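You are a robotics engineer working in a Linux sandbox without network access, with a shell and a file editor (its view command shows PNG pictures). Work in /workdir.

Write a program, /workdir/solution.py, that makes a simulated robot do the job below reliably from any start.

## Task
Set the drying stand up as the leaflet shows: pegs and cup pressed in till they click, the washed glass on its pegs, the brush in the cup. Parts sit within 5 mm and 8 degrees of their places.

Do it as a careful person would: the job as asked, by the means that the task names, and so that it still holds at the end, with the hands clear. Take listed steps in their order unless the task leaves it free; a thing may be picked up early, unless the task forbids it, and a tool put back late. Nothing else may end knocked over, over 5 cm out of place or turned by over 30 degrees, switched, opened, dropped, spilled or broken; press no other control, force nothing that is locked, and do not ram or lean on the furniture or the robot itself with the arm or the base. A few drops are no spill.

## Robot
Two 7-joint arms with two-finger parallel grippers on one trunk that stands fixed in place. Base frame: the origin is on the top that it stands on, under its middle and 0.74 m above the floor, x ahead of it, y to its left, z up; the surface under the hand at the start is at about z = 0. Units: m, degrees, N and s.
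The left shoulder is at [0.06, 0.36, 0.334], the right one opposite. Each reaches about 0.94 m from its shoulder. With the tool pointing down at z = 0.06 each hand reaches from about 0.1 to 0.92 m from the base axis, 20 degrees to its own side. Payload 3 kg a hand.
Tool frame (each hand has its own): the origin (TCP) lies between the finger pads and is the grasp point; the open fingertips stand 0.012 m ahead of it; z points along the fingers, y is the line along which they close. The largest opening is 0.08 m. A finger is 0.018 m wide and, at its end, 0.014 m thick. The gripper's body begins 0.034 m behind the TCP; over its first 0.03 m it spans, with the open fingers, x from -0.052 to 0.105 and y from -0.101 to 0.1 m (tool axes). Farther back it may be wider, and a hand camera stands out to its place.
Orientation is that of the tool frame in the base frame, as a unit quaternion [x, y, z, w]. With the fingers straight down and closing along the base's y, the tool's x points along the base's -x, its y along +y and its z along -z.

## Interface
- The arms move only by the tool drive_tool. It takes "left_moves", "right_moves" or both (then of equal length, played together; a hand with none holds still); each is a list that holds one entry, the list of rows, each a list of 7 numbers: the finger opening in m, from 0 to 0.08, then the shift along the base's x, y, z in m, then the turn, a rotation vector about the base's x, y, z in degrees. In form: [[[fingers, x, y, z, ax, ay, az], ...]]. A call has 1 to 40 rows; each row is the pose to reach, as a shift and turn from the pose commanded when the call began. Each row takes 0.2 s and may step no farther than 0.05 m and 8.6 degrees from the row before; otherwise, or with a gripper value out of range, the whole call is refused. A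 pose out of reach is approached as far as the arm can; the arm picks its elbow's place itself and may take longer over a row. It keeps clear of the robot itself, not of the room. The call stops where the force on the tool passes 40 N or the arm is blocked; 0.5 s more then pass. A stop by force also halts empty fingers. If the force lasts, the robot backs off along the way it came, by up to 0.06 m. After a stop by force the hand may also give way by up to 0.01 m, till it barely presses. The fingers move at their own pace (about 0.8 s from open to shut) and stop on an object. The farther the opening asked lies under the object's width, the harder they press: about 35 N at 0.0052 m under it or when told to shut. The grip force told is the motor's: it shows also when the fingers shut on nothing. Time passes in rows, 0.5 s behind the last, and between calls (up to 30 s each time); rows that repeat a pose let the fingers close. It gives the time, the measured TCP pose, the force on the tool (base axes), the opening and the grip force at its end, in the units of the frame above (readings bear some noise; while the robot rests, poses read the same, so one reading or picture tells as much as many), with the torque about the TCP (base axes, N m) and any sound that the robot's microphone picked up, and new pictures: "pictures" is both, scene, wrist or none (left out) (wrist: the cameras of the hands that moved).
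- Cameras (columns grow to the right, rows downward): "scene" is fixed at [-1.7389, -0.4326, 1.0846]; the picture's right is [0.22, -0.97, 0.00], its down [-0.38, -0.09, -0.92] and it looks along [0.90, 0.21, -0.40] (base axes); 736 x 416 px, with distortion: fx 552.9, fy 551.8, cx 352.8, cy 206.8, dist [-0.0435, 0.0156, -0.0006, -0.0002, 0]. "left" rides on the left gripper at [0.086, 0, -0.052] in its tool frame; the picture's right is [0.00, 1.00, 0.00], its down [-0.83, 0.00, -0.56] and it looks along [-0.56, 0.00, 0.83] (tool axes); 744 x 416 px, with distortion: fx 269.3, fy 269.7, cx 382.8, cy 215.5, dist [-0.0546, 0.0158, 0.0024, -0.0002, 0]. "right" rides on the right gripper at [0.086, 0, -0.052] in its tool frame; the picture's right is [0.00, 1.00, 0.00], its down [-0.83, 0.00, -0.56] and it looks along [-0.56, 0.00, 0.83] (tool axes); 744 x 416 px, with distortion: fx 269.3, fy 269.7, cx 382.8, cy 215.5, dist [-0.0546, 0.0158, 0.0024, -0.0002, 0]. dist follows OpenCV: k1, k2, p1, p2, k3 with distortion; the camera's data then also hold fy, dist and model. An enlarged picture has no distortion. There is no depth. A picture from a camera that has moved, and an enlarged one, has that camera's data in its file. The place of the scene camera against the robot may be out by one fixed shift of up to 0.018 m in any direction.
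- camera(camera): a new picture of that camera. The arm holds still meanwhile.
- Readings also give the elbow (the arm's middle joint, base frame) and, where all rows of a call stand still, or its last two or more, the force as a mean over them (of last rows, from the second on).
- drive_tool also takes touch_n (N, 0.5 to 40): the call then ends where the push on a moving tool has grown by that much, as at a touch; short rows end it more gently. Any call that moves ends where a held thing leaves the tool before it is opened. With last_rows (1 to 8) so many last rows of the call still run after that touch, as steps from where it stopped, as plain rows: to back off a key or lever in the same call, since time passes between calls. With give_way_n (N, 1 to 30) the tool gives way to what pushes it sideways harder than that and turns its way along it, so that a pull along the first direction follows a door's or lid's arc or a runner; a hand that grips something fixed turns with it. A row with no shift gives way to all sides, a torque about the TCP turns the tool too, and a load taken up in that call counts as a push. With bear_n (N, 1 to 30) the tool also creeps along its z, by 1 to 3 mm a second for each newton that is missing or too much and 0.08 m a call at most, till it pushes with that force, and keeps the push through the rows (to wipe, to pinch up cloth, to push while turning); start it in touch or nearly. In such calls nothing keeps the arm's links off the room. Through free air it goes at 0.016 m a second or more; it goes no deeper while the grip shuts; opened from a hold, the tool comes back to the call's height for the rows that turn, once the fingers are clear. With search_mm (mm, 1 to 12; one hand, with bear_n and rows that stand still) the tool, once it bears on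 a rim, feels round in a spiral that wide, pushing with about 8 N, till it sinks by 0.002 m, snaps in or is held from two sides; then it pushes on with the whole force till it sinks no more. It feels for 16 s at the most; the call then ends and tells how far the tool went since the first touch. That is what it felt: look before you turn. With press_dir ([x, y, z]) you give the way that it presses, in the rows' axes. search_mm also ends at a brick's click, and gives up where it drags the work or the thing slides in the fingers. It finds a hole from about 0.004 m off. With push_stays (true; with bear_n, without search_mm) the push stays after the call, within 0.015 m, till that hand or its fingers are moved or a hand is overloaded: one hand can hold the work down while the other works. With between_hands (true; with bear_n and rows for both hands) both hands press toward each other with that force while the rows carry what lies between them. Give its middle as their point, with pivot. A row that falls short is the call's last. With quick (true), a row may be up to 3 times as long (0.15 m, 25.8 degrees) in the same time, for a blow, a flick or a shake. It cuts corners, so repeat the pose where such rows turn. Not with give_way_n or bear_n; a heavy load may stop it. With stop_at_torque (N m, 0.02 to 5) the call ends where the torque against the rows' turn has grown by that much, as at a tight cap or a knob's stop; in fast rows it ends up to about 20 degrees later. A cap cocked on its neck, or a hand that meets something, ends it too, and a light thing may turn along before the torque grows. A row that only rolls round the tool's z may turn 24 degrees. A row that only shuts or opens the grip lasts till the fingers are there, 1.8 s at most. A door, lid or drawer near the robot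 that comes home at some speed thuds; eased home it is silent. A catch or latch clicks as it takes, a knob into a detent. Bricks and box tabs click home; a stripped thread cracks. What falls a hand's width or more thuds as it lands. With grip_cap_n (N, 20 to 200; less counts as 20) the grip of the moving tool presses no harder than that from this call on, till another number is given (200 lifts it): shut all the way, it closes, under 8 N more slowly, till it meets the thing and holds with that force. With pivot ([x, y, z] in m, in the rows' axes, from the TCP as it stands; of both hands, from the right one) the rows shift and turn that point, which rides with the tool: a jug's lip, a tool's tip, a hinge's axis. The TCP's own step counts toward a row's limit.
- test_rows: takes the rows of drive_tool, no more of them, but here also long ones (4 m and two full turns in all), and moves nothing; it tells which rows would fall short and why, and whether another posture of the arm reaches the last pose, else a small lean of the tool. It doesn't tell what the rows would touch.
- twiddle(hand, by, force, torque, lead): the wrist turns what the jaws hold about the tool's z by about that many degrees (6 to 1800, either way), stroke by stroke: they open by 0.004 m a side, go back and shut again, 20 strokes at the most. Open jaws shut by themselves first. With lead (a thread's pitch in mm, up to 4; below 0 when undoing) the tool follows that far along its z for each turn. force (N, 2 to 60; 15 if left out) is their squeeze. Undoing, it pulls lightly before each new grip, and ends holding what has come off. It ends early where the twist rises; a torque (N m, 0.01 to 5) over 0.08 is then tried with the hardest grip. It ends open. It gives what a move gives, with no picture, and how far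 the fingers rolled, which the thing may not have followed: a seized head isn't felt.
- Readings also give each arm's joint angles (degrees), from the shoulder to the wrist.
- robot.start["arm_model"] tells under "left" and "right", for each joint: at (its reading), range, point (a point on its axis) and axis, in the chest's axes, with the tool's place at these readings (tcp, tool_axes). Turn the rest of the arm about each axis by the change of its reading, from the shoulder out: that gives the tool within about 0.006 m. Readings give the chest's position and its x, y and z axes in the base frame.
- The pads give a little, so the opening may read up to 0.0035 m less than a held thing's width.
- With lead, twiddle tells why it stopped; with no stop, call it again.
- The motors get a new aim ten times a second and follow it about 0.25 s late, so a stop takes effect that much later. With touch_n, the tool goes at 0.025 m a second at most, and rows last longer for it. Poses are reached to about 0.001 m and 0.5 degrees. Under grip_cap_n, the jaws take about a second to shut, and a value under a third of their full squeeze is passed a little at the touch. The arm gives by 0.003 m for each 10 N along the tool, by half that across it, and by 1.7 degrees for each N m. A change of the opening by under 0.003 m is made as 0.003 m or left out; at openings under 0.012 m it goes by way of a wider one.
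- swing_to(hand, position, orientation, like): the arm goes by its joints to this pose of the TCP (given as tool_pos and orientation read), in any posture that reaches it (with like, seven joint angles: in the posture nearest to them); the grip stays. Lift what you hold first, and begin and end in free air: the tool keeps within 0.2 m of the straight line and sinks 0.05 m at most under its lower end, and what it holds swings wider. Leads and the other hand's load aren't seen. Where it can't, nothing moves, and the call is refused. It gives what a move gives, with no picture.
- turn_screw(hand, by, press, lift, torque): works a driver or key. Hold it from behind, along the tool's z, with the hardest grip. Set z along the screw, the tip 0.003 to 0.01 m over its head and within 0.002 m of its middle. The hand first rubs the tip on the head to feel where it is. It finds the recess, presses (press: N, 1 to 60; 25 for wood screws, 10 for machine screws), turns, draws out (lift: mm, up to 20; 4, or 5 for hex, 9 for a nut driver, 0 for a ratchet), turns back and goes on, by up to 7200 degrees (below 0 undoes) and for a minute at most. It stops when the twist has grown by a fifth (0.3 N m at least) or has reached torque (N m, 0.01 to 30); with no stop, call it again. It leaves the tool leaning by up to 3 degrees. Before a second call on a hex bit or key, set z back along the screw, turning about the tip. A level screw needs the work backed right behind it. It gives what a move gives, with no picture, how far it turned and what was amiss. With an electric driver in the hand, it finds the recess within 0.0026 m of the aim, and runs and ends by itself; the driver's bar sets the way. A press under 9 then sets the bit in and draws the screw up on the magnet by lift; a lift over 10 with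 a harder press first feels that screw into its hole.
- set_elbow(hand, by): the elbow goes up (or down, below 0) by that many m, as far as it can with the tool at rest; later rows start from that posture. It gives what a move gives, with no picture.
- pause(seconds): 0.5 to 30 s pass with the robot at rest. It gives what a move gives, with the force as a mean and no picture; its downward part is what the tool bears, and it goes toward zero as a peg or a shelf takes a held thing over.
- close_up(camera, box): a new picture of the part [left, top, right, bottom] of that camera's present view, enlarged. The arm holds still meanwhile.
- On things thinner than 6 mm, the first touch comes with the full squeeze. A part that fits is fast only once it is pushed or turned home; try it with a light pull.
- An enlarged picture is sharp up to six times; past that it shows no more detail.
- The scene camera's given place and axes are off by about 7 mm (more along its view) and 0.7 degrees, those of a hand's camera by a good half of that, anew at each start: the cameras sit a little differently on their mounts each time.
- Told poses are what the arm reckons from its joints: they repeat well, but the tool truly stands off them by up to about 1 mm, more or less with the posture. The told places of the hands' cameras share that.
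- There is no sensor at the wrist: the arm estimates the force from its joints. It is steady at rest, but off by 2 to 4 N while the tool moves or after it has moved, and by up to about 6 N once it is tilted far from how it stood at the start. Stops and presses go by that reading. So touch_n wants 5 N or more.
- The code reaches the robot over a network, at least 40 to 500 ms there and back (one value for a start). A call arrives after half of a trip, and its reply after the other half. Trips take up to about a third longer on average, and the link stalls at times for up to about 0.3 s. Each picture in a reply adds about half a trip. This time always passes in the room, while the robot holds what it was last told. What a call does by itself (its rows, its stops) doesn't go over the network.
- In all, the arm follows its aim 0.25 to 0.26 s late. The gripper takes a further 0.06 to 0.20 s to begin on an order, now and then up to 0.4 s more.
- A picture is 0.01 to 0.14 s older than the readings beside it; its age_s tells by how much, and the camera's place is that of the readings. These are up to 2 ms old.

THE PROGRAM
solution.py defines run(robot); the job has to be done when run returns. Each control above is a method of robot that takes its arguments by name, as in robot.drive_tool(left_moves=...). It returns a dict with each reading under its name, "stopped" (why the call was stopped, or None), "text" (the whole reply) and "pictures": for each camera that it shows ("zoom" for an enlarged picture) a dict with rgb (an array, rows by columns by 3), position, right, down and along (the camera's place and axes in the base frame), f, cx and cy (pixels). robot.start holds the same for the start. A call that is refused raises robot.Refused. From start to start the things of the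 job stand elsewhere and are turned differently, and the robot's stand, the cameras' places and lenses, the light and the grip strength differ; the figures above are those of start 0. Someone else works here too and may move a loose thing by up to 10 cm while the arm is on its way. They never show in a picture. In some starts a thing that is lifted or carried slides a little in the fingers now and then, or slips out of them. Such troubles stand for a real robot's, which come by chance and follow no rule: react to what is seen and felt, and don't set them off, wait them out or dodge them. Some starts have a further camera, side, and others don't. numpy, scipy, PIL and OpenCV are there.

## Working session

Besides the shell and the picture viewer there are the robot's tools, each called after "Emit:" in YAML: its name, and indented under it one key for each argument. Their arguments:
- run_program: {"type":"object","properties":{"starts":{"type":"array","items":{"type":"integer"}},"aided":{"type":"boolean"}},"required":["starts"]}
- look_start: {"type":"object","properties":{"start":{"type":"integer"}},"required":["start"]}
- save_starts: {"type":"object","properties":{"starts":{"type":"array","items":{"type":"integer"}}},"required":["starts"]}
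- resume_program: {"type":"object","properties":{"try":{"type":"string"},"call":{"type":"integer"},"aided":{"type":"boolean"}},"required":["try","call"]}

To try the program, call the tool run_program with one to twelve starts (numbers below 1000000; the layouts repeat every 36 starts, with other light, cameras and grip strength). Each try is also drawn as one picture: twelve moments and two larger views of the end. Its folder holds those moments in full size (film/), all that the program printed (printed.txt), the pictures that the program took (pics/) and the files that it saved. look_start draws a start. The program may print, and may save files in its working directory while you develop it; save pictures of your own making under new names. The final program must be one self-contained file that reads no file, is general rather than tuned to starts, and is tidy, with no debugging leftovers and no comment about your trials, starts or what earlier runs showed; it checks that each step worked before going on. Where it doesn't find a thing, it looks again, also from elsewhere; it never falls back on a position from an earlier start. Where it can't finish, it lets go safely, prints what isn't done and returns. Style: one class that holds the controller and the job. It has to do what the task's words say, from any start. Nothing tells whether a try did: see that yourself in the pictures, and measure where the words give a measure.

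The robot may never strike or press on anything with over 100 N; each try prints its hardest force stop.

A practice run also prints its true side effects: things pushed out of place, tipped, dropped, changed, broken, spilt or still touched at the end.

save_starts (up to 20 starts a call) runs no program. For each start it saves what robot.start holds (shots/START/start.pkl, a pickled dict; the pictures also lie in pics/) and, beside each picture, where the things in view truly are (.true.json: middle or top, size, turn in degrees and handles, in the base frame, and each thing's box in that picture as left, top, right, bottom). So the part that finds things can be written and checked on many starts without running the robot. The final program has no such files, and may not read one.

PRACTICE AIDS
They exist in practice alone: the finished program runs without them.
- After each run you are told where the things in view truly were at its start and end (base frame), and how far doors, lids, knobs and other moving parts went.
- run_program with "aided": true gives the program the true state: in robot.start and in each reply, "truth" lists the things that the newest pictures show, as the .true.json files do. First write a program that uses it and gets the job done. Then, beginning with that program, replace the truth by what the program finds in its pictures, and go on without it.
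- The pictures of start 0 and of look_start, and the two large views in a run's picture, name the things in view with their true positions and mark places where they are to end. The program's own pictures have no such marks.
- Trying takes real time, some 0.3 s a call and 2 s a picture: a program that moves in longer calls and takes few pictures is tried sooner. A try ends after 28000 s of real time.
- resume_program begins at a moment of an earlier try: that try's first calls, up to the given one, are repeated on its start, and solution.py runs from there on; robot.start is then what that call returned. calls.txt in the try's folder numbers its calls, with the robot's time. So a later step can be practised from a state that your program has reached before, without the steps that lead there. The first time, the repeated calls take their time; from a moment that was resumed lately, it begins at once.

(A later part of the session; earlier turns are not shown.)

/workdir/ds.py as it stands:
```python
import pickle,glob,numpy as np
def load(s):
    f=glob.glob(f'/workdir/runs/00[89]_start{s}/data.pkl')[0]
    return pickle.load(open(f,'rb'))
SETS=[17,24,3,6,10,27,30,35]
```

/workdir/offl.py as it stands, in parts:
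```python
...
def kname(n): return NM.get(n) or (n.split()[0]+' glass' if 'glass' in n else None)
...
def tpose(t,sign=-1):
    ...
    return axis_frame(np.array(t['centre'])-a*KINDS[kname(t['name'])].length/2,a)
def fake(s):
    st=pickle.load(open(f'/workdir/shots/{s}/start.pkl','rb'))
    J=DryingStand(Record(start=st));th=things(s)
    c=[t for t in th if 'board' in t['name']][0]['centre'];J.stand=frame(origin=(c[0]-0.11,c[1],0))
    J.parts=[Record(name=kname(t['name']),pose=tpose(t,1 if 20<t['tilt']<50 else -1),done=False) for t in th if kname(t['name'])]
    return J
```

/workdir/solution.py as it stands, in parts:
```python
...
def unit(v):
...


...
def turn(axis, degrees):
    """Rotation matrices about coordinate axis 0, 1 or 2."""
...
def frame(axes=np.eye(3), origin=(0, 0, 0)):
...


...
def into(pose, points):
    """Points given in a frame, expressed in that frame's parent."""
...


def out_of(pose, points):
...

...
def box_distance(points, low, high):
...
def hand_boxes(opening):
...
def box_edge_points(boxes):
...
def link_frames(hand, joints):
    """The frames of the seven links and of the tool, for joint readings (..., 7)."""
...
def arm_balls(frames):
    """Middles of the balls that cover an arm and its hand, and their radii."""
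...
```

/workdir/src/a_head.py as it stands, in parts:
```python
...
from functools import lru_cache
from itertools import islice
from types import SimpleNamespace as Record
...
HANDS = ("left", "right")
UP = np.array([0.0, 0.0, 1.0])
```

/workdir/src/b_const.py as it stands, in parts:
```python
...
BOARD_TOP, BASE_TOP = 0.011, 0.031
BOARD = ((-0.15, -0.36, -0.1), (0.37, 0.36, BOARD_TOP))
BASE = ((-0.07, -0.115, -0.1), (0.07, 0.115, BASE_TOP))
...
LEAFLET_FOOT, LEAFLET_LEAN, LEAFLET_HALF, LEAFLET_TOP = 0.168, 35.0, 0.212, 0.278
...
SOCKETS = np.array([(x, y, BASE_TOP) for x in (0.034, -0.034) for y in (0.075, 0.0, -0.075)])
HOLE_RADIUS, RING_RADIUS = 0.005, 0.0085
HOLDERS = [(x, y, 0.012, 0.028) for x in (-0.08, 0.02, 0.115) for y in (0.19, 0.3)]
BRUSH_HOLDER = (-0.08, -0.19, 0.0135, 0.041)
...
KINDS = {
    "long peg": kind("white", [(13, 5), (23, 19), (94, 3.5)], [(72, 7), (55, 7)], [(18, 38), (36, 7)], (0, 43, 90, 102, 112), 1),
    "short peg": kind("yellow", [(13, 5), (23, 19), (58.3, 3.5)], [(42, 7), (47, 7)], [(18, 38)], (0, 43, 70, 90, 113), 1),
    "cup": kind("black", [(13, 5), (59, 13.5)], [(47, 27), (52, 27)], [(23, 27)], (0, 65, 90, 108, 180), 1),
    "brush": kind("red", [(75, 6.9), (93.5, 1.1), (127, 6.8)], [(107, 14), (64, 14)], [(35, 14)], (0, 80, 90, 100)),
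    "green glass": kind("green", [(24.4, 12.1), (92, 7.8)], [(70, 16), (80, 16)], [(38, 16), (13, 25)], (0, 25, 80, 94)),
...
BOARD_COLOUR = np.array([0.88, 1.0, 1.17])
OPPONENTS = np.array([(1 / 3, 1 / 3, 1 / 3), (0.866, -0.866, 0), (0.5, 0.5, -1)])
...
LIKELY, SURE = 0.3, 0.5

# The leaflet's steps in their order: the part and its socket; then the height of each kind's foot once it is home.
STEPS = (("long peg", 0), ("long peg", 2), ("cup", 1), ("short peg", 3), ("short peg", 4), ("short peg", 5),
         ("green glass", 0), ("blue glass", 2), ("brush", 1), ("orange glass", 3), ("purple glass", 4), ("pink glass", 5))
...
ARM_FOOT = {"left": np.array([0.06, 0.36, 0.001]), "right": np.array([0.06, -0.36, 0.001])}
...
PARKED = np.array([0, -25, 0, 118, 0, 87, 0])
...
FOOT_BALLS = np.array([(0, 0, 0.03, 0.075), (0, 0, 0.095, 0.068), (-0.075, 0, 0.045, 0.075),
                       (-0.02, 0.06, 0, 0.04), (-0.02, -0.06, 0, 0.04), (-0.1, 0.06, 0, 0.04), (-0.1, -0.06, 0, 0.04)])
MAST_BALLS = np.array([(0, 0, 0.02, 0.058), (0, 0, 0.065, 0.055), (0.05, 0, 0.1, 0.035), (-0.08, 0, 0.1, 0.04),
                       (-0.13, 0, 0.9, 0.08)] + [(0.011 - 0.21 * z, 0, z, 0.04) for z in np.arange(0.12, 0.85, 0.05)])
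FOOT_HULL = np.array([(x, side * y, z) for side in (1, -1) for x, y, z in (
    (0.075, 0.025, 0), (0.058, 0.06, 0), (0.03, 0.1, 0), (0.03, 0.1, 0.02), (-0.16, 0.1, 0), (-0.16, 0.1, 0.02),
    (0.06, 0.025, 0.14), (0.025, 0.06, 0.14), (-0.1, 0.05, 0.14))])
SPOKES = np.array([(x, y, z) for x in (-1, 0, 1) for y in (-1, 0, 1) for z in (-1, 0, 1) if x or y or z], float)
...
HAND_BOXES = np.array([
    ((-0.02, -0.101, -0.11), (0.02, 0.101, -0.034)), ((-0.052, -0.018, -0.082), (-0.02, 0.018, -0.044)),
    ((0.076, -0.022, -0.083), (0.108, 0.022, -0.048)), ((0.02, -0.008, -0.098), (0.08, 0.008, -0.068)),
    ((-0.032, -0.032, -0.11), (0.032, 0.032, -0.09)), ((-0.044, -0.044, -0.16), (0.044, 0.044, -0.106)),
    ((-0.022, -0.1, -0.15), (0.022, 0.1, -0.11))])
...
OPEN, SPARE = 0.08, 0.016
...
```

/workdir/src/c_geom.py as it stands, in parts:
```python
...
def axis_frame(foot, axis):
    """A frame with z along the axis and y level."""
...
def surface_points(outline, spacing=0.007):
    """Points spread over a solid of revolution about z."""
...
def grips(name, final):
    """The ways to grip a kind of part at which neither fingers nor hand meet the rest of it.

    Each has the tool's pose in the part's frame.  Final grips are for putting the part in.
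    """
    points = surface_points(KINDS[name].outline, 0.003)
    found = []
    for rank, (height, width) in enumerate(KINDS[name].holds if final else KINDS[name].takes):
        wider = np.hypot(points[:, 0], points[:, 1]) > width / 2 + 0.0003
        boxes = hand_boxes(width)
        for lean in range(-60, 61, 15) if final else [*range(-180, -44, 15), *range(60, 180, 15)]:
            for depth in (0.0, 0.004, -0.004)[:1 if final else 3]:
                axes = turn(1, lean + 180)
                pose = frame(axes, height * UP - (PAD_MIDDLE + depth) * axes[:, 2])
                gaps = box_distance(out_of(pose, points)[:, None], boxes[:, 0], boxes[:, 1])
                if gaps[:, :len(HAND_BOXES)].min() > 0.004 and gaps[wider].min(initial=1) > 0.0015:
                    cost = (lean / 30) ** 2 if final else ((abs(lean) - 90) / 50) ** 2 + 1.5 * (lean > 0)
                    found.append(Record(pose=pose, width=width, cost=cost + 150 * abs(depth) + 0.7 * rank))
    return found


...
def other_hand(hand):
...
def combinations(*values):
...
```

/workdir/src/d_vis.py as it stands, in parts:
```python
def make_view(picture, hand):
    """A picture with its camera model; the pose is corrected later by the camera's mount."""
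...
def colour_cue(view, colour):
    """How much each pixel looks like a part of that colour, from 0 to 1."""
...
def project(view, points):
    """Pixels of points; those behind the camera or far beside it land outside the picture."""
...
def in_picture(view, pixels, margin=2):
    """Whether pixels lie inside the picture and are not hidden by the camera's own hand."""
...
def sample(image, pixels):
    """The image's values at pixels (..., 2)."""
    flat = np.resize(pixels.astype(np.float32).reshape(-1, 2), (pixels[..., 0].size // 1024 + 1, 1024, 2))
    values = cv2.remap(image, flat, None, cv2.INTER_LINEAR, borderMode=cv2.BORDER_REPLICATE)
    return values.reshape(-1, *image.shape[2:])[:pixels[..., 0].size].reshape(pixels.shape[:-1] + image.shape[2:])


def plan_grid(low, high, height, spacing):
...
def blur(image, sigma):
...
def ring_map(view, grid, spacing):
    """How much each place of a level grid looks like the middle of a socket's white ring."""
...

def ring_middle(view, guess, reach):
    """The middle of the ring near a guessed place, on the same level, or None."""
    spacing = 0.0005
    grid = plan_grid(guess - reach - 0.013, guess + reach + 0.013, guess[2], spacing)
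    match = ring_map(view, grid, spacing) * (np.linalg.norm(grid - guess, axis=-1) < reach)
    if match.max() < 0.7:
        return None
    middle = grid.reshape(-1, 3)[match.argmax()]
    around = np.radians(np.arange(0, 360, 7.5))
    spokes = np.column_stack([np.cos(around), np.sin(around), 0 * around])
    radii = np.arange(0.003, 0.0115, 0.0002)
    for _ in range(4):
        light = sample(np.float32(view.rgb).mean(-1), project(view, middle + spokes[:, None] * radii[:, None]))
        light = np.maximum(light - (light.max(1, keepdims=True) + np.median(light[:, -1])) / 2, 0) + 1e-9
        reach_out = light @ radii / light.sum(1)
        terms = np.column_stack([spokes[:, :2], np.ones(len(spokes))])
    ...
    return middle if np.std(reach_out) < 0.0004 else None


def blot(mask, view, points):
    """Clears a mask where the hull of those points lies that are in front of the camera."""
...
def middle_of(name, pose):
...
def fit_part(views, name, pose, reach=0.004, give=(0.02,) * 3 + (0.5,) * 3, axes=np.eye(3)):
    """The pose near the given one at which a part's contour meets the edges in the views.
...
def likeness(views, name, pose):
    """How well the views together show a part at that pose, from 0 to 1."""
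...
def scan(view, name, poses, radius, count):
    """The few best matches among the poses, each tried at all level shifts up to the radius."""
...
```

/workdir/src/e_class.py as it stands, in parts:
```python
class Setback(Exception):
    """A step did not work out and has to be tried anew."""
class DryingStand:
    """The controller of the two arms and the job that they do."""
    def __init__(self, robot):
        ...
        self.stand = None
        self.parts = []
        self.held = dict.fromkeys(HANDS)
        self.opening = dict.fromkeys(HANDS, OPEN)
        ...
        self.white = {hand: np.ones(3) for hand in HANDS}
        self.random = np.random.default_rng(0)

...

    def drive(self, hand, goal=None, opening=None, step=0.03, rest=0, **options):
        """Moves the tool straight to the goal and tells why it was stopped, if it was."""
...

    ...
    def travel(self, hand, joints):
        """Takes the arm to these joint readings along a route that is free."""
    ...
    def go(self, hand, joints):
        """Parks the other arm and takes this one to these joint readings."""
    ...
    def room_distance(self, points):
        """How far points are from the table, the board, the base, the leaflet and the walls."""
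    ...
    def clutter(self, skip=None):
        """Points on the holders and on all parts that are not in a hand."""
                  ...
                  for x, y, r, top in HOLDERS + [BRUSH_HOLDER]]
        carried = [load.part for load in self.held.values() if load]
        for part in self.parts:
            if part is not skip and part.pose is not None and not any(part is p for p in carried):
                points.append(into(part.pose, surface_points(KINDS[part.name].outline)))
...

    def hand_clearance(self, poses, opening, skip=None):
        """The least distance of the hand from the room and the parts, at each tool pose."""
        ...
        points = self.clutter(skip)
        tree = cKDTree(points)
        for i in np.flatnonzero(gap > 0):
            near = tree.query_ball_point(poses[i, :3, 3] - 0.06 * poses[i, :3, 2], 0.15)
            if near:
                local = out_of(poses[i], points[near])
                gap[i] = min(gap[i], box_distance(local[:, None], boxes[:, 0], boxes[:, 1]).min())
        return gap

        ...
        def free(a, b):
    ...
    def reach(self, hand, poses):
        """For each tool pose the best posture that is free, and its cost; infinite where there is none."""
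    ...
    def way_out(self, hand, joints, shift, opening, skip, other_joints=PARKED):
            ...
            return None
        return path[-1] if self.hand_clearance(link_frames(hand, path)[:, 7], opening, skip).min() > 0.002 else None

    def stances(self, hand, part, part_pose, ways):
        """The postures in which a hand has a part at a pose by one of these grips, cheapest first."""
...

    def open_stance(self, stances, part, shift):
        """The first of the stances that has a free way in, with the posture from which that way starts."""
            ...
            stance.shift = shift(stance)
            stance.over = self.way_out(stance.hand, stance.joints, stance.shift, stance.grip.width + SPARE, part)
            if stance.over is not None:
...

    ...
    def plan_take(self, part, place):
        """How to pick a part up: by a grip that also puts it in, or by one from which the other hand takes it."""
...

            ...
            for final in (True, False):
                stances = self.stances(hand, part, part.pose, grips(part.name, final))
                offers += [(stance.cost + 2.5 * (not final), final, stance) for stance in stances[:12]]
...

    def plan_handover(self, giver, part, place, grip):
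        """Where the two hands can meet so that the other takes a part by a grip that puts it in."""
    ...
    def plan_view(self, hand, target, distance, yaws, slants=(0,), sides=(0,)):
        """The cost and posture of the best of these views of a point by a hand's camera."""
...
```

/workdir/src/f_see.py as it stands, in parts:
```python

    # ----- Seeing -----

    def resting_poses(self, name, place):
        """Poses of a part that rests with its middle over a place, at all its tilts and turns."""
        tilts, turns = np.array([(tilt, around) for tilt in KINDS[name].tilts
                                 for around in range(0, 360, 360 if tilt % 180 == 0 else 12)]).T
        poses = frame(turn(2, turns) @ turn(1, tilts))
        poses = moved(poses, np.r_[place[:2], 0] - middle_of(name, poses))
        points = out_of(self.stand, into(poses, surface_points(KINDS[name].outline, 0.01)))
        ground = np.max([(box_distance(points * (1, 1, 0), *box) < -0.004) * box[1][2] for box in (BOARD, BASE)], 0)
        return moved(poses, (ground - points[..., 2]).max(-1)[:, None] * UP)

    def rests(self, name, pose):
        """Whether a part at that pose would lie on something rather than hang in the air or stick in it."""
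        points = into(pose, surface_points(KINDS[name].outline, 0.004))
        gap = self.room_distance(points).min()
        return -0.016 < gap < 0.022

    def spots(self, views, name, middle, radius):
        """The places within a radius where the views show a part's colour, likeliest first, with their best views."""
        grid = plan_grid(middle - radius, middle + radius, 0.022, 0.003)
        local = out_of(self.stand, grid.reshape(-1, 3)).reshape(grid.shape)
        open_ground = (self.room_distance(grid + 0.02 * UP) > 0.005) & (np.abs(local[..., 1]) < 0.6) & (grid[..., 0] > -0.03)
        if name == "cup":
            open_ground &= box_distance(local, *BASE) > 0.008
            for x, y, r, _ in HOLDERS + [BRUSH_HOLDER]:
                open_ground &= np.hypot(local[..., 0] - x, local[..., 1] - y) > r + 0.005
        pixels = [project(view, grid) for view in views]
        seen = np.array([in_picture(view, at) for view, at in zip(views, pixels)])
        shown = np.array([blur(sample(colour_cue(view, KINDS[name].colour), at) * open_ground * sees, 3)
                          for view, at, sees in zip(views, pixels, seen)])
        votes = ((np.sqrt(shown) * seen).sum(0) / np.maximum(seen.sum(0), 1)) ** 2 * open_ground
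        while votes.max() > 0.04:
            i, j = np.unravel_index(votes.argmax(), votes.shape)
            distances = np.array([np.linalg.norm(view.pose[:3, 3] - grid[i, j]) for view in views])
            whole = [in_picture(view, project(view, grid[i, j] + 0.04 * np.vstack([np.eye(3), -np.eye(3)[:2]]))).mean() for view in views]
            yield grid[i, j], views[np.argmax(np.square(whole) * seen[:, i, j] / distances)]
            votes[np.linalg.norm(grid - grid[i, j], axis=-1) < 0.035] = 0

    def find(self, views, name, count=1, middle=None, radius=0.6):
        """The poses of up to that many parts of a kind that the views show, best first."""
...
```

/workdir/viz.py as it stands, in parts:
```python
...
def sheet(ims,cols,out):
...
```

```bash
cd /workdir && python3 - <<'E'
s=open('src/f_see.py').read()
a=s.index('    def resting_poses')
head='''
    # ----- Seeing -----

    def look(self, hand, about=None, radius=0.05):
        """A new view by a hand's camera, enlarged round a point if one is given."""
        if about is None:
            picture = self.robot.camera(camera=hand)["pictures"][hand]
        else:
            lens = self.lens[hand]
            lens.pose = self.tool(hand) @ lens.on_tool @ self.mount[hand]
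            pixels, size = project(lens, about + radius * unit(SPOKES)), np.array(lens.rgb.shape[1::-1])
            half = size / 2 * np.clip((np.ptp(pixels, axis=0) / size).max(), 0.25, 1)
            middle = np.clip((pixels.min(0) + pixels.max(0)) / 2, half, size - half)
            box = np.r_[middle - half, middle + half].astype(int).tolist()
            picture = self.robot.close_up(camera=hand, box=box)["pictures"]["zoom"]
        view = make_view(picture, hand)
        view.bodies = {h: (link_frames(h, self.joints(h)), self.tool(h), self.now[h + "_gripper_width"]) for h in HANDS}
        return self.develop(view)

    def develop(self, view):
        """Corrects a view's pose and colours, and marks what the robot itself hides in it."""
        view.pose = view.told @ self.mount[view.hand]
        view.tone, view.cue = np.float32(view.rgb * self.white[view.hand] @ OPPONENTS.T), (None, None)
        view.free[:] = 1
        for _, tool, opening in view.bodies.values():
            for box in hand_boxes(opening)[len(HAND_BOXES):]:
                blot(view.free, view, into(tool, box_edge_points(box[None] + [[-0.001], [0.001]])))
        view.ground = view.free.copy()
        balls, radii = arm_balls(view.bodies[other_hand(view.hand)][0])
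        for *middle, radius in np.vstack([np.column_stack([balls, radii]), MAST_BALLS[:8]]):
            blot(view.ground, view, middle + radius * unit(SPOKES))
        for hand in HANDS:
            blot(view.ground, view, ARM_FOOT[hand] + FOOT_HULL)
        if self.stand is not None:
            top = LEAFLET_FOOT + (LEAFLET_TOP - BOARD_TOP) * np.tan(np.radians(LEAFLET_LEAN))
            corners = [(x, y * LEAFLET_HALF, z) for x, z in ((LEAFLET_FOOT, BOARD_TOP), (top, LEAFLET_TOP)) for y in (-1.02, 1.02)]
            blot(view.ground, view, into(self.stand, np.linspace(corners[:2], corners[2:], 8).reshape(-1, 3)))
        return view

    def view_from(self, hand, target, distance, yaws, slants=(0,), sides=(0,)):
        """Moves a camera over a point and looks; None if it cannot get there."""
        cost, joints = self.plan_view(hand, target, distance, yaws, slants, sides)
        if not np.isfinite(cost):
            return None
        self.go(hand, joints)
        return self.look(hand)

    def find_stand(self):
        """Looks for the base by the pattern of its six white rings."""
        for hand, x, y in (("left", 0.32, 0), ("right", 0.32, 0), ("left", 0.36, 0.15), ("right", 0.36, -0.15)):
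            view = self.view_from(hand, np.array([x, y, BASE_TOP]), 0.42, (0, 20, -20))
            if view is not None:
                score, stand = match_sockets(view, np.array([x, y]), 0.3)
                if score > 0.6:
                    self.stand = stand
                    return view
        raise Setback("the base was not found")

    def calibrate(self, first):
        """Works out the base's place, the cameras' mounts and their colours from views of the rings."""
        views = [first]
        for hand in HANDS:
            for yaw, slant in ((-80, -20), (0, 0), (80, -20)):
                views.append(self.view_from(hand, self.stand[:3, 3] + BASE_TOP * UP, 0.24, (yaw,), (slant,), (yaw,)))
        views, sightings = [view for view in views if view is not None], []
        for view in views:
            rings = [(socket, ring_middle(view, guess, 0.018)) for socket, guess in zip(SOCKETS, into(self.stand, SOCKETS))]
            rings = np.array([ring for ring in rings if ring[1] is not None])
            if len(rings) > 2:
                sightings.append((view, rings[:, 0], project(view, rings[:, 1])))
        if any(sum(view.hand == hand for view, _, _ in sightings) < 2 for hand in HANDS):
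            raise Setback("the sockets are not in plain view")
        rough = self.stand

        def misses(values):
            self.stand = rough @ frame(turn(2, values[2]), np.r_[values[:2] / 1000, 0])
            for hand, mount in zip(HANDS, values[3:].reshape(2, 6)):
                self.mount[hand] = frame(Rotation.from_rotvec(mount[3:], degrees=True).as_matrix(), mount[:3] / 1000)
            terms = [values[3:] / np.tile((4, 4, 6, 0.4, 0.4, 0.4), 2)]
            for view, sockets, pixels in sightings:
                view.pose = view.told @ self.mount[view.hand]
                miss = (project(view, into(self.stand, sockets)) - pixels) / view.focal * view.pose[2, 3]
                terms += [(miss - miss.mean(0)).ravel() / 0.00008, miss.mean(0) / 0.0004]
            return np.concatenate(terms)

        misses(least_squares(misses, np.zeros(15), method="lm").x)
        board = plan_grid(np.add(BOARD[0], 0.01), (LEAFLET_FOOT - 0.01, BOARD[1][1]), BOARD_TOP, 0.01).reshape(-1, 3)
        board = into(self.stand, board[box_distance(board, *BASE) > 0.02])
        for hand in HANDS:
            pixels = [(view, project(view, board)) for view in views if view.hand == hand]
            colour = np.median(np.concatenate([sample(view.rgb, at[in_picture(view, at)]) for view, at in pixels]), 0)
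            self.white[hand] = BOARD_COLOUR * colour.mean() / colour
        return [self.develop(view) for view in views]

    def survey(self, views=()):
        """Looks over the whole workplace and notes where the parts are that are not yet in place."""
        views, sides = list(views), np.arange(0, 360, 45)
        missing = list(KINDS)
        for targets, distance in SURVEYS:
            for hand, sign in (("right", -1), ("left", 1)):
                for x, y in targets:
                    target = into(self.stand, np.array([(x, sign * y, 0)]))[0]
                    view = self.view_from(hand, target, distance, np.arange(-60, 61, 20), (0, 8, 16), sides)
                    views += [view] if view is not None else []
            for name in list(missing):
                loose = [part for part in self.parts if part.name == name and not part.done and not self.is_held(part)]
                guesses = [part.pose for part in loose if part.pose is not None]
                if name == "brush":
                    guesses.append(self.stand @ frame(origin=(*BRUSH_HOLDER[:2], BOARD_TOP)))
                found = self.find(views, name, len(loose), guesses) if loose else []
                for part, match in zip_longest(loose, found):
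                    part.pose = match and match[1]
                if len(found) == len(loose) and all(score > SURE for score, _ in found):
                    missing.remove(name)
            if not missing:
                return
            views = []

'''
body=s[a:s.index('    def spots')]+'''    def spots(self, views, name):
        """The places where the views show a part's colour, likeliest first, each with its best view."""
        local = plan_grid((-0.42, -0.62), (0.33, 0.6), 0.022, 0.003)
        grid = into(self.stand, local)
        ground = grid[..., 0] > -0.03
        alike = {"cup": [(x, y, r + 0.005) for x, y, r, _ in HOLDERS + [BRUSH_HOLDER]],
                 "long peg": [(x, y, RING_RADIUS + 0.005) for x, y, _ in SOCKETS]}.get(name, [])
        alike += [(*out_of(self.stand, part.pose[None, :3, 3])[0, :2], 0.028) for part in self.parts if part.done]
        for x, y, radius in alike:
            ground &= np.hypot(local[..., 0] - x, local[..., 1] - y) > radius
        votes, seen = np.zeros(ground.shape), []
        for view in views:
            pixels = project(view, grid)
            seen.append(in_picture(view, pixels) & (sample(view.ground, pixels) > 0) & ground)
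            cue = sample(colour_cue(view, KINDS[name].colour), pixels) * seen[-1]
            if name == "cup":
                cue *= np.where(box_distance(local, *BASE) < 0.008, 0.1, 1)
            votes += np.sqrt(blur(cue, 3)) * seen[-1]
        votes = (votes / np.maximum(np.sum(seen, 0), 1)) ** 2
        while votes.max() > 0.03:
            at = np.unravel_index(votes.argmax(), votes.shape)
            about = grid[at] + 0.04 * unit(SPOKES)
            merit = [sees[at] * in_picture(view, project(view, about)).mean() ** 2 / np.linalg.norm(view.pose[:3, 3] - grid[at])
                     for view, sees in zip(views, seen)]
            yield grid[at], views[np.argmax(merit)]
            votes[np.linalg.norm(grid - grid[at], axis=-1) < 0.035] = 0

    def find(self, views, name, count, guesses):
        """The likeness and pose of up to that many loose parts of a kind that the views show, best first."""
        length, found = KINDS[name].length, []
        placed = [(1, part.pose) for part in self.parts if part.done]

        def weigh(pose):
            seeing = [view for view in views if in_picture(view, project(view, middle_of(name, pose)))]
            if seeing:
                pose = fit_part(seeing, name, pose, 0.005)
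                found.append((likeness(seeing, name, pose) * self.rests(name, pose), pose))
                found.sort(key=lambda match: -match[0])
                found[:] = [match for i, match in enumerate(found) if all(
                    np.linalg.norm(middle_of(name, match[1]) - middle_of(name, pose)) > 0.02 for _, pose in placed + found[:i])]

        for pose in guesses:
            weigh(pose)
        for place, view in islice(self.spots(views, name), 8 + 4 * count):
            sure = [middle_of(name, pose) for score, pose in found if score > SURE]
            if len(sure) >= count:
                break
            if all(np.linalg.norm((middle - place)[:2]) > length / 3 for middle in sure):
                for pose in scan(view, name, self.resting_poses(name, place), 0.012 + 0.45 * length, 4):
                    weigh(fit_part([view], name, pose, 0.005, (0.02, 0.02, 0.005, 0.3, 0.3, 0.3)))
        return [match for match in found[:count] if match[0] > LIKELY]
'''
open('src/f_see.py','w').write(head+body)

s=open('src/d_vis.py').read()
s=s.replace('''def ring_middle(''','''def match_sockets(view, middle, radius):
    """How well the best pose of the base within a square round the middle fits the rings in a view, and that pose."""
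    grid = plan_grid(middle - radius, middle + radius, BASE_TOP, 0.001)
    match = blur(cv2.dilate(ring_map(view, grid, 0.001), np.ones((5, 5))), 1)
    best = 0, None
    for yaw in range(-88, 89, 2):
        steps = np.round(SOCKETS @ turn(2, yaw).T / 0.001).astype(int)
        total = sum(np.roll(match, -step[:2], (0, 1)) for step in steps) / len(steps)
        if total.max() > best[0]:
            best = total.max(), frame(turn(2, yaw), grid.reshape(-1, 3)[total.argmax()] * (1, 1, 0))
    return best


def ring_middle(''')
s=s.replace('''    """The image's values at pixels (..., 2)."""
    flat = np.resize(''','''    """The image's values at pixels (..., 2)."""
    flat = np.resize(''')
open('src/d_vis.py','w').write(s)

s=open('src/e_class.py').read()
s=s.replace("        self.parts = []\n","        self.parts = [Record(name=name, pose=None, done=False) for name, _ in STEPS]\n")
s=s.replace('''        self.random =''','''        self.lens = {hand: make_view(robot.start["pictures"][hand], hand) for hand in HANDS}
        for hand, lens in self.lens.items():
            lens.on_tool = np.linalg.inv(self.tool(hand)) @ lens.told
        self.random =''')
s=s.replace('''    def drive(self''','''    def is_held(self, part):
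        return any(load is not None and load.part is part for load in self.held.values())

    def drive(self''')
s=s.replace('''        carried = [load.part for load in self.held.values() if load]
''','').replace("not any(part is p for p in carried)","not self.is_held(part)")
open('src/e_class.py','w').write(s)
s=open('src/b_const.py').read()
s=s.replace('''
# The leaflet's steps''','''
# Rounds of views that cover each half of the workplace: the points looked at, and from how far.
SURVEYS = ((((0.06, 0.3), (-0.15, 0.2)), 0.36),
           (((0.09, 0.08), (0.14, 0.34), (-0.02, 0.46), (-0.08, 0.27), (-0.2, 0.17), (-0.15, 0.04)), 0.28))

# The leaflet's steps''')
open('src/b_const.py','w').write(s)
s=open('src/a_head.py').read()
s=s.replace("import islice","import islice, zip_longest")
open('src/a_head.py','w').write(s)
E
cat > ex6.py <<'E'


import pickle,time,resource
def run(robot):
    J=DryingStand(robot);t0=time.time();VS=[];look=J.look;T={}
    def spy(*a,**k):
        v=look(*a,**k);VS.append(Record(**{k:x for k,x in vars(v).items() if k in('hand','told','dist','rgb','focal','middle','bodies')}));return v
    J.look=spy
    try:
        for h in HANDS: J.drive(h,opening=0.014)
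        J.travel('right',PARKED)
        J.survey(J.calibrate(J.find_stand()))
    finally:
        pickle.dump(dict(views=VS,stand=J.stand,mount=J.mount,white=J.white,parts=J.parts,start=robot.start),open('data.pkl','wb'))
        print('real',round(time.time()-t0),round(time.process_time()),'MB',resource.getrusage(0).ru_maxrss//1024,len(VS),[p.name for p in J.parts if p.pose is None])
E
cat src/[a-h]_*.py ex6.py > solution.py && python3 -c "import solution"
```

```text
(no output)
```

Emit:
run_program:
  starts: [36,37,38]

```text
start 36: the program ran to its end; ended at 93 s after 57 calls; force stops 0; side effects: none; picture: runs/010_start36/film.png
truly, at the start (base frame, m): green glass downstem middle [0.391, -0.246, 0.057], turned 154.0 degrees; blue glass mouth tube middle [0.443, -0.285, 0.054], turned -130.0 degrees; orange glass bowl middle [0.281, -0.226, 0.035], turned -143.0 degrees; purple glass reducer middle [0.355, -0.181, 0.036], turned 125.0 degrees; pink glass bowl middle [0.322, -0.103, 0.034], turned -129.0 degrees; red stem brush middle [0.225, -0.138, 0.075], turned -90.0 degrees; long white peg middle [0.258, 0.292, 0.024], turned -178.0 degrees; long white peg middle [0.288, 0.419, 0.017], turned 46.0 degrees; short yellow peg middle [0.158, 0.169, 0.03], turned -96.0 degrees; short yellow peg middle [0.177, 0.066, 0.03], turned -85.0 degrees; short yellow peg middle [0.425, 0.441, 0.019], turned -25.0 degrees; black brush cup middle [0.132, 0.213, 0.013], turned 19.0 degrees; drying stand leaflet middle [0.572, 0.052, 0.144], turned -90.0 degrees; blue work board middle [0.415, 0.052, 0.021], turned -90.0 degrees; slate drying base middle [0.305, 0.052, 0.021], turned -90.0 degrees
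truly, at the end (base frame, m): green glass downstem middle [0.391, -0.246, 0.057], turned 154.0 degrees; blue glass mouth tube middle [0.443, -0.285, 0.054], turned -130.0 degrees; orange glass bowl middle [0.281, -0.226, 0.035], turned -143.0 degrees; purple glass reducer middle [0.355, -0.181, 0.036], turned 125.0 degrees; pink glass bowl middle [0.322, -0.103, 0.034], turned -129.0 degrees; red stem brush middle [0.225, -0.138, 0.075], turned -90.0 degrees; long white peg middle [0.258, 0.292, 0.024], turned -178.0 degrees; long white peg middle [0.288, 0.419, 0.017], turned 46.0 degrees; short yellow peg middle [0.158, 0.169, 0.03], turned -96.0 degrees; short yellow peg middle [0.177, 0.066, 0.03], turned -85.0 degrees; short yellow peg middle [0.425, 0.441, 0.019], turned -25.0 degrees; black brush cup middle [0.132, 0.213, 0.013], turned 19.0 degrees; slate drying base middle [0.305, 0.052, 0.021], turned -90.0 degrees; blue work board middle [0.415, 0.052, 0.021], turned -90.0 degrees; drying stand leaflet middle [0.572, 0.052, 0.144], turned -90.0 degrees
real 163 19 MB 226 23 []

start 37: the program ran to its end; ended at 43 s after 27 calls; force stops 0; side effects: none; picture: runs/010_start37/film.png
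truly, at the start (base frame, m): green glass downstem middle [0.447, -0.293, 0.057], turned 121.0 degrees; blue glass mouth tube middle [0.495, -0.128, 0.054], turned -96.0 degrees; orange glass bowl middle [0.383, -0.252, 0.035], turned 100.0 degrees; purple glass reducer middle [0.161, -0.219, 0.012], turned 92.0 degrees; pink glass bowl middle [0.217, -0.195, 0.034], turned 91.0 degrees; red stem brush middle [0.275, -0.188, 0.075], turned -90.0 degrees; long white peg middle [0.447, 0.233, 0.024], turned 106.0 degrees; long white peg middle [0.402, 0.31, 0.024], turned -145.0 degrees; short yellow peg middle [0.332, 0.262, 0.03], turned -86.0 degrees; short yellow peg middle [0.149, 0.186, 0.024], turned 87.0 degrees; short yellow peg middle [0.468, 0.391, 0.019], turned -169.0 degrees; black brush cup middle [0.219, 0.291, 0.024], turned 100.0 degrees; drying stand leaflet middle [0.622, 0.002, 0.144], turned -90.0 degrees; blue work board middle [0.465, 0.002, 0.021], turned -90.0 degrees; slate drying base middle [0.355, 0.002, 0.021], turned -90.0 degrees
truly, at the end (base frame, m): green glass downstem middle [0.447, -0.293, 0.057], turned 121.0 degrees; blue glass mouth tube middle [0.495, -0.128, 0.054], turned -96.0 degrees; orange glass bowl middle [0.383, -0.252, 0.035], turned 100.0 degrees; purple glass reducer middle [0.161, -0.219, 0.012], turned 92.0 degrees; pink glass bowl middle [0.217, -0.195, 0.034], turned 91.0 degrees; red stem brush middle [0.275, -0.188, 0.075], turned -90.0 degrees; long white peg middle [0.447, 0.233, 0.024], turned 106.0 degrees; long white peg middle [0.402, 0.31, 0.024], turned -145.0 degrees; short yellow peg middle [0.332, 0.262, 0.03], turned -86.0 degrees; short yellow peg middle [0.149, 0.186, 0.024], turned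 87.0 degrees; short yellow peg middle [0.468, 0.391, 0.019], turned -169.0 degrees; black brush cup middle [0.219, 0.291, 0.024], turned 100.0 degrees; slate drying base middle [0.355, 0.002, 0.021], turned -90.0 degrees; blue work board middle [0.465, 0.002, 0.021], turned -90.0 degrees
real 77 11 MB 216 11 []

start 38: the program ran to its end; ended at 98 s after 53 calls; force stops 0; side effects: none; picture: runs/010_start38/film.png
truly, at the start (base frame, m): green glass downstem middle [0.25, -0.237, 0.057], turned -1.0 degrees; blue glass mouth tube middle [0.358, -0.222, 0.054], turned -30.0 degrees; orange glass bowl middle [0.515, -0.35, 0.035], turned -115.0 degrees; purple glass reducer middle [0.45, -0.388, 0.012], turned -2.0 degrees; pink glass bowl middle [0.224, -0.31, 0.034], turned -17.0 degrees; red stem brush middle [0.275, -0.188, 0.075], turned -90.0 degrees; long white peg middle [0.453, 0.166, 0.024], turned 23.0 degrees; long white peg middle [0.484, 0.046, 0.026], turned 65.0 degrees; short yellow peg middle [0.344, 0.377, 0.014], turned -81.0 degrees; short yellow peg middle [0.253, 0.361, 0.03], turned -118.0 degrees; short yellow peg middle [0.206, 0.273, 0.019], turned 93.0 degrees; black brush cup middle [0.411, 0.394, 0.013], turned -102.0 degrees; drying stand leaflet middle [0.622, 0.002, 0.144], turned -90.0 degrees; blue work board middle [0.465, 0.002, 0.021], turned -90.0 degrees
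truly, at the end (base frame, m): green glass downstem middle [0.25, -0.237, 0.057], turned -1.0 degrees; blue glass mouth tube middle [0.358, -0.222, 0.054], turned -30.0 degrees; orange glass bowl middle [0.515, -0.35, 0.035], turned -115.0 degrees; purple glass reducer middle [0.45, -0.388, 0.012], turned -2.0 degrees; pink glass bowl middle [0.224, -0.31, 0.034], turned -17.0 degrees; red stem brush middle [0.275, -0.188, 0.075], turned -90.0 degrees; long white peg middle [0.453, 0.166, 0.024], turned 23.0 degrees; long white peg middle [0.484, 0.046, 0.026], turned 65.0 degrees; short yellow peg middle [0.344, 0.377, 0.014], turned -81.0 degrees; short yellow peg middle [0.253, 0.361, 0.03], turned -118.0 degrees; short yellow peg middle [0.206, 0.273, 0.019], turned 93.0 degrees; black brush cup middle [0.411, 0.394, 0.013], turned -102.0 degrees; slate drying base middle [0.355, 0.002, 0.021], turned -90.0 degrees; blue work board middle [0.465, 0.002, 0.021], turned -90.0 degrees; drying stand leaflet middle [0.622, 0.002, 0.144], turned -90.0 degrees
real 159 16 MB 217 23 []
```

```bash
cd /workdir && python3 - <<'E'
s=open('src/e_class.py').read()
a=s.index('    def stances(');b=s.index('    def open_stance(')
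s=s[:a]+'''    def stances(self, hand, part, part_pose, ways, step=15.0):
        """The postures in which a hand has a part at a pose by one of these grips, cheapest first."""
        which, rolls = combinations(np.arange(len(ways)), np.arange(0, 360, step))
        poses = axis_frame(part_pose[:3, 3], part_pose[:3, 2]) @ frame(turn(2, rolls)) @ np.array([way.pose for way in ways])[which]
        upright = (np.abs(poses[:, 2, 1]) < 0.6) & (poses[:, 2, 2] < -0.3)
        which, poses = which[upright], poses[upright]
        widths = np.array([way.width for way in ways])[which]
        cramp, openings = np.full(len(poses), np.inf), widths + SPARE
        for spare, extra in ((SPARE, 0), (SPARE / 2, 1), (SPARE / 4, 3)):
            for width in set(widths[cramp > extra]):
                chosen = np.flatnonzero((widths == width) & (cramp > extra))
                gap = self.hand_clearance(poses[chosen], width + spare, part)
                value = np.where(gap > 0.001, (np.maximum(0.008 - gap, 0) / 0.004) ** 2 + extra, np.inf)
                better = value < cramp[chosen]
                cramp[chosen[better]], openings[chosen[better]] = value[better], width + spare
        cost = cramp + np.array([way.cost for way in ways])[which] + (poses[:, 2, 1] / 0.25) ** 2 + 2 * (1 + poses[:, 2, 2])
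        chosen = [i for i in np.argsort(cost)[:250] if cost[i] < np.inf]
        strains, postures_found = self.reach(hand, poses[chosen])
        found = [Record(hand=hand, grip=ways[which[i]], pose=poses[i], opening=openings[i], joints=joints, cost=cost[i] + strain)
                 for i, strain, joints in zip(chosen, strains, postures_found) if strain < np.inf]
        return sorted(found, key=lambda stance: stance.cost)

'''+s[b:]
s=s.replace("stance.shift, stance.grip.width + SPARE, part)","stance.shift, stance.opening, part)")
s=s.replace("opening, skip).min() > 0.002 else None","opening, skip).min() > 0.0005 else None")
s=s.replace("stances = self.stances(hand, part, part.pose, grips(part.name, final))","stances = self.stances(hand, part, part.pose, grips(part.name, final), 15 if final else 7.5)")
s=s.replace('''        for i in np.flatnonzero(gap > 0):
            near = tree.query_ball_point(poses[i, :3, 3] - 0.06 * poses[i, :3, 2], 0.15)
            if near:
                local = out_of(poses[i], points[near])
                gap[i] = min(gap[i], box_distance(local[:, None], boxes[:, 0], boxes[:, 1]).min())
''','''        low, high = boxes[:, 0].min(0), boxes[:, 1].max(0)
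        for i in np.flatnonzero(gap > 0):
            local = out_of(poses[i], points)
            local = local[((local > low - gap[i]) & (local < high + gap[i])).all(1)]
            gap[i] = box_distance(local[:, None], boxes[:, 0], boxes[:, 1]).min(initial=gap[i])
''').replace("        tree = cKDTree(points)\n","")
open('src/e_class.py','w').write(s)
s=open('src/c_geom.py').read()
s=s.replace("for depth in (0.0, 0.004, -0.004)[:1 if final else 3]:","for depth in (0.0,) if final else (0.0, 0.004, -0.003, -0.0055):")
s=s.replace("cost + 150 * abs(depth)","cost + (depth / 0.004) ** 2")
open('src/c_geom.py','w').write(s)
s=open('offl.py').read()
s=s.replace("tpose(t,1 if 20<t['tilt']<50 else -1)","tpose(t,1 if 20<t['tilt']<50 else sign)").replace("def fake(s):","def fake(s,sign=-1):")
open('offl.py','w').write(s)
E
cat > t_sign.py <<'E'
from viz import *
GT=pickle.load(open('tmp/gt.pkl','rb'))
from collections import Counter
C=Counter()
for s in SETS:
    T=[t for t in load(s)['truth'] if kname(t['name'])]
    for t,(n,p) in zip(T,GT[s]):
        if t['tilt']>5: C[n,t['tilt']//10*10,int(round(((np.degrees(np.arctan2(p[1,2],p[0,2]))-t['yaw']+180)%360-180)/10)*10)]+=1
print(sorted(C.items()))
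E
export OPENBLAS_NUM_THREADS=1; python3 t_sign.py;  python3 t_plan.py 0 1 2 3
```

```text
[(('blue glass', 90, -90), 1), (('blue glass', 90, 90), 1), (('cup', 60, -90), 1), (('cup', 70, -90), 2), (('cup', 90, -90), 5), (('long peg', 90, -90), 2), (('long peg', 100, -90), 10), (('long peg', 100, 90), 2), (('long peg', 100, 100), 1), (('long peg', 110, -90), 1), (('orange glass', 90, -90), 1), (('orange glass', 90, 90), 1), (('pink glass', 20, -70), 1), (('pink glass', 30, 20), 1), (('pink glass', 100, -90), 1), (('pink glass', 100, -80), 1), (('short peg', 40, -90), 1), (('short peg', 90, -90), 20), (('short peg', 110, -100), 1), (('short peg', 110, -90), 2)]
0 15 lon rH-90:5.0 lon absent cup NONE@[0.123 0.241 0.013] sho lH-90:2.9 sho rH-90:3.0 sho rH-90:3.0 gre lD0:0.4 blu rD0:0.2 bru lD0:0.3 ora lD0:0.4 pur lD0:0.4 pin lD0:0.4 134
1 16 lon lH-90:4.2 lon rH-105:4.7 cup rH-60:5.8 sho rH-90:3.1 sho rD-45:3.4 sho lD-45:3.5 gre rD0:0.2 blu rD0:0.2 bru lD0:0.3 ora rD15:0.5 pur lH-75:11.8 pin lD0:0.4 134
2 20 lon lH-90:2.9 lon lH-105:7.3 cup lH-90:8.5 sho rH-105:3.4 sho rH-60:4.5 sho lH-120:6.4 gre lD0:0.5 blu lD0:0.4 bru lD0:0.3 ora rD0:0.2 pur rH-90:4.0 pin lD0:0.6 134
3 14 lon lH-90:4.2 lon lH-105:6.0 cup NONE@[0.139 0.242 0.014] sho rH-90:2.9 sho rH-75:8.2 sho NONE@[ 0.421 -0.039  0.03 ] gre lD0:0.7 blu NONE@[ 0.18  -0.249  0.011] bru lD0:0.4 ora rD0:0.3 pur rD15:1.0 pin rD0:0.3 134
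```

```bash
cd /workdir && cat > t_dbg.py <<'E'
from t_plan import *
s,name=int(sys.argv[1]),sys.argv[2];J=fake(s)
lean=lambda g:round(np.degrees(np.arctan2(-g.pose[0,2],-g.pose[2,2])))
for n,k in STEPS:
    pl=place(J,n,k);P=[p for p in J.parts if p.name==n and not p.done]
    if n.startswith(name):
        for p in P:
            print('part',p.pose[:3,3],out_of(J.stand,p.pose[None,:3,3])[0],p.pose[:3,2],'room',J.room_distance(into(p.pose,surface_points(KINDS[n].outline))).min().round(4))
            for h in HANDS:
                R=J.reach;N=[]
                def spy(h,poses): N.append(len(poses));return R(h,poses)
                J.reach=spy;st=J.stances(h,p,p.pose,grips(n,False),7.5);J.reach=R;print(h,'clear',N,'reached',len(st),[(round(float(x.cost),1),lean(x.grip)) for x in st[:6]])
                if st: print(' open',J.open_stance(st,p,lambda _:0.065*UP) is not None,'hand',[J.plan_handover(h,p,pl,x.grip) is not None for x in st[:3]])
        break
    if P: P[0].done=True;P[0].pose=pl.pose
E
export OPENBLAS_NUM_THREADS=1; python3 t_dbg.py 0 cup; python3 t_dbg.py 3 cup; grep -A14 "^3 \|start 3\b" tab.txt | head -20
```

```text
part [0.123 0.241 0.013] [-0.182  0.189  0.013] [ 0.326 -0.946  0.   ] room -0.0005
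left clear [0] reached 0 []
right clear [0] reached 0 []
part [0.139 0.242 0.014] [-0.166  0.29   0.014] [-0.342 -0.94  -0.017] room -0.001
left clear [0] reached 0 []
right clear [0] reached 0 []
== start 3 scene [-0.0919 -0.0123  0.8654] 307.5 (416, 736, 3) wrist 269.3 (416, 744, 3) True [0.5611, 0.1431, 0.2711] [0.4447, -0.2838, 0.333]
    black brush cup [0.129, 0.214, 0.013]  y -20.0 t 91 [-0.006, 0.032] 
    blue glass mouth tube [0.18, -0.249, 0.054]  y 31.0 t 0 [0.011, 0.097] 
    blue work board [0.415, -0.048, 0.021]  y -90.0 t 0 [0.0, 0.041] 
    drying stand leaflet [0.572, -0.048, 0.144]  y -90.0 t 0 [0.011, 0.276] 
    green glass downstem [0.283, -0.343, 0.057]  y 80.0 t 0 [0.011, 0.103] 
    long white peg [0.323, 0.316, 0.017]  y 44.0 t 93 [-0.004, 0.038] 
    long white peg [0.424, 0.33, 0.017]  y 51.0 t 93 [-0.004, 0.038] 
    orange glass bowl [0.439, -0.325, 0.035]  y 97.0 t 0 [0.011, 0.059] 
    pink glass bowl [0.434, -0.387, 0.034]  y 15.0 t 0 [0.011, 0.056] 
    purple glass reducer [0.358, -0.387, 0.036]  y -9.0 t 0 [0.011, 0.061] 
    red stem brush [0.225, -0.238, 0.075]  y -90.0 t 0 [0.011, 0.139] 
    short yellow peg [0.287, 0.164, 0.03]  y -117.0 t 90 [0.011, 0.048] 
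    short yellow peg [0.43, 0.063, 0.03]  y -176.0 t 90 [0.011, 0.048] 
    short yellow peg [0.434, -0.013, 0.03]  y 153.0 t 90 [0.011, 0.048] 
```

```bash
cd /workdir && sed -i 's/(PAD_MIDDLE + depth) \* axes\[:, 2\]/(PAD_MIDDLE - depth) * axes[:, 2]/' src/c_geom.py && export OPENBLAS_NUM_THREADS=1 && (python3 t_plan.py $(seq 0 2 35) > o0.txt & python3 t_plan.py $(seq 1 2 35) > o1.txt; wait); cat o0.txt o1.txt | sort -n | python3 -c "
import sys,re
for l in sys.stdin:
    w=l.split();print(w[0],w[1],re.findall(r'\w+ NONE@\[[^]]*\]|\w+ \w+-?\d+:(?:[89]|\d\d)\.\d',l),re.findall(r'\w+ \wH\d+',l))"
```

```text
0 17 ['cup NONE@[0.123 0.241 0.013]'] []
1 17 ['pur lH-75:9.0'] []
2 21 [] []
3 16 ['cup NONE@[0.139 0.242 0.014]', 'sho rH-75:8.3', 'sho NONE@[ 0.421 -0.039  0.03 ]', 'blu NONE@[ 0.18  -0.249  0.011]'] []
4 19 [] []
5 15 [] []
6 16 [] []
7 18 [] []
8 16 [] []
9 20 ['sho rH-105:10.1'] []
10 22 [] []
11 20 ['sho rH-60:9.3'] []
12 19 [] []
13 27 [] []
14 23 ['sho rH-90:13.1'] []
15 22 ['cup NONE@[0.328 0.026 0.024]'] []
16 20 [] []
17 24 ['cup rH-90:8.4'] []
18 18 ['lon lH-105:9.8'] []
19 20 ['sho NONE@[0.21  0.368 0.03 ]'] ['lon lH105']
20 26 ['sho rH-60:8.6'] []
21 22 ['cup NONE@[0.411 0.201 0.024]'] []
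22 20 [] []
23 19 ['lon rH120:12.4', 'sho NONE@[0.472 0.148 0.03 ]'] ['lon rH120']
24 23 [] []
25 23 [] []
26 18 ['sho NONE@[0.145 0.021 0.003]', 'pin lH-60:8.0'] []
27 23 ['sho rH-60:14.8'] []
28 17 [] []
29 17 ['cup lH-75:9.7'] []
30 19 ['blu NONE@[ 0.118 -0.221  0.016]'] []
31 13 ['cup lH-60:8.0'] []
32 18 [] []
33 10 ['cup NONE@[0.486 0.132 0.024]'] []
34 21 [] ['lon rH90']
35 20 ['sho rH-120:9.3'] []
```

```bash
cd /workdir && cat > t_dbg.py <<'E'
from t_plan import *
from PIL import Image
lean=lambda g:round(np.degrees(np.arctan2(-g.pose[0,2],-g.pose[2,2])))
ims=[]
for arg in sys.argv[1:]:
  s,name=arg.split(':');J=fake(int(s))
  for n,k in STEPS:
    pl=place(J,n,k);P=[p for p in J.parts if p.name==n and not p.done]
    c=[(J.plan_take(p,pl) if n.startswith(name) else Record(cost=0),p) for p in P];ok=[x for x in c if x[0]]
    if ok: p=min(ok,key=lambda x:x[0].cost)[1];p.done=True;p.pose=pl.pose;continue
    if not P: continue
    p=P[0];txt=''
    for h in HANDS:
        R=J.reach;N=[]
        def spy(h,poses): N.append(len(poses));return R(h,poses)
        J.reach=spy;st=J.stances(h,p,p.pose,grips(n,False),7.5);J.reach=R;txt+=f' {h} clear {N} reached {len(st)} {[(round(float(x.cost),1),lean(x.grip)) for x in st[:3]]}'
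        if st: txt+=f' open {J.open_stance(st,p,lambda _:0.065*UP) is not None} hand {[J.plan_handover(h,p,pl,x.grip) is not None for x in st[:3]]}'
    print(arg,out_of(J.stand,p.pose[None,:3,3])[0],p.pose[:3,2],txt)
    g=plan_grid(p.pose[:2,3]-0.16,p.pose[:2,3]+0.16,0,0.001);im=np.zeros(g.shape,np.uint8)
    for z,v in ((0.005,70),(0.025,120),(0.07,160)): im[J.room_distance(g+z*UP)<0]=v
    px=lambda X:tuple(np.int32((X[:2]-g[0,0,:2])[::-1]*1000))
    for b in np.concatenate([MAST_BALLS[:3]]+[FOOT_BALLS+np.r_[ARM_FOOT[h],0] for h in HANDS]): cv2.circle(im,px(b),int(b[3]*1000),(200,200,255),-1)
    for X in J.clutter(p): cv2.circle(im,px(X),1,(255,255,0),-1)
    for X in into(p.pose,surface_points(KINDS[n].outline,0.003)): cv2.circle(im,px(X),1,(255,0,0),-1)
    ims.append(im[::-1,::-1][:320,:320]);break
from viz import sheet
sheet(ims,5,'tmp/a.png')
E
python3 t_dbg.py 0:cup 3:cup 3:blu 15:cup 19:sho 21:cup 23:sho 26:sho 30:blu 33:cup
```

```text
0:cup [-0.182  0.189  0.013] [ 0.326 -0.946  0.   ]  left clear [4] reached 2 [(10.7, 90), (12.9, 90)] open False hand [True, True] right clear [4] reached 0 []
3:cup [-0.166  0.29   0.014] [-0.342 -0.94  -0.017]  left clear [4] reached 0 [] right clear [4] reached 0 []
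3:blu [-0.125 -0.201  0.011] [ 0. -0.  1.]  left clear [198] reached 7 [(7.8, -45), (7.8, -45), (8.6, 60)] open True hand [False, False, False] right clear [198] reached 11 [(7.1, 60), (7.3, 60), (8.0, 60)] open True hand [False, False, False]
15:cup [-0.027  0.174  0.024] [-0.809 -0.588  0.   ]  left clear [0] reached 0 [] right clear [0] reached 0 []
19:sho [-0.095  0.366  0.03 ] [-0.259 -0.966  0.   ]  left clear [188] reached 0 [] right clear [188] reached 0 []
21:cup [0.056 0.199 0.024] [-0.53  -0.848  0.   ]  left clear [0] reached 0 [] right clear [0] reached 0 []
23:sho [0.117 0.046 0.03 ] [ 0.391 -0.921  0.   ]  left clear [0] reached 0 [] right clear [0] reached 0 []
26:sho [-0.16  -0.031  0.003] [-0.071  0.678  0.731]  left clear [10] reached 0 [] right clear [10] reached 0 []
30:blu [-0.237 -0.223  0.016] [ 0.942 -0.324 -0.087]  left clear [98] reached 0 [] right clear [98] reached 0 []
33:cup [0.131 0.03  0.024] [-0.  1.  0.]  left clear [0] reached 0 [] right clear [0] reached 0 []
```

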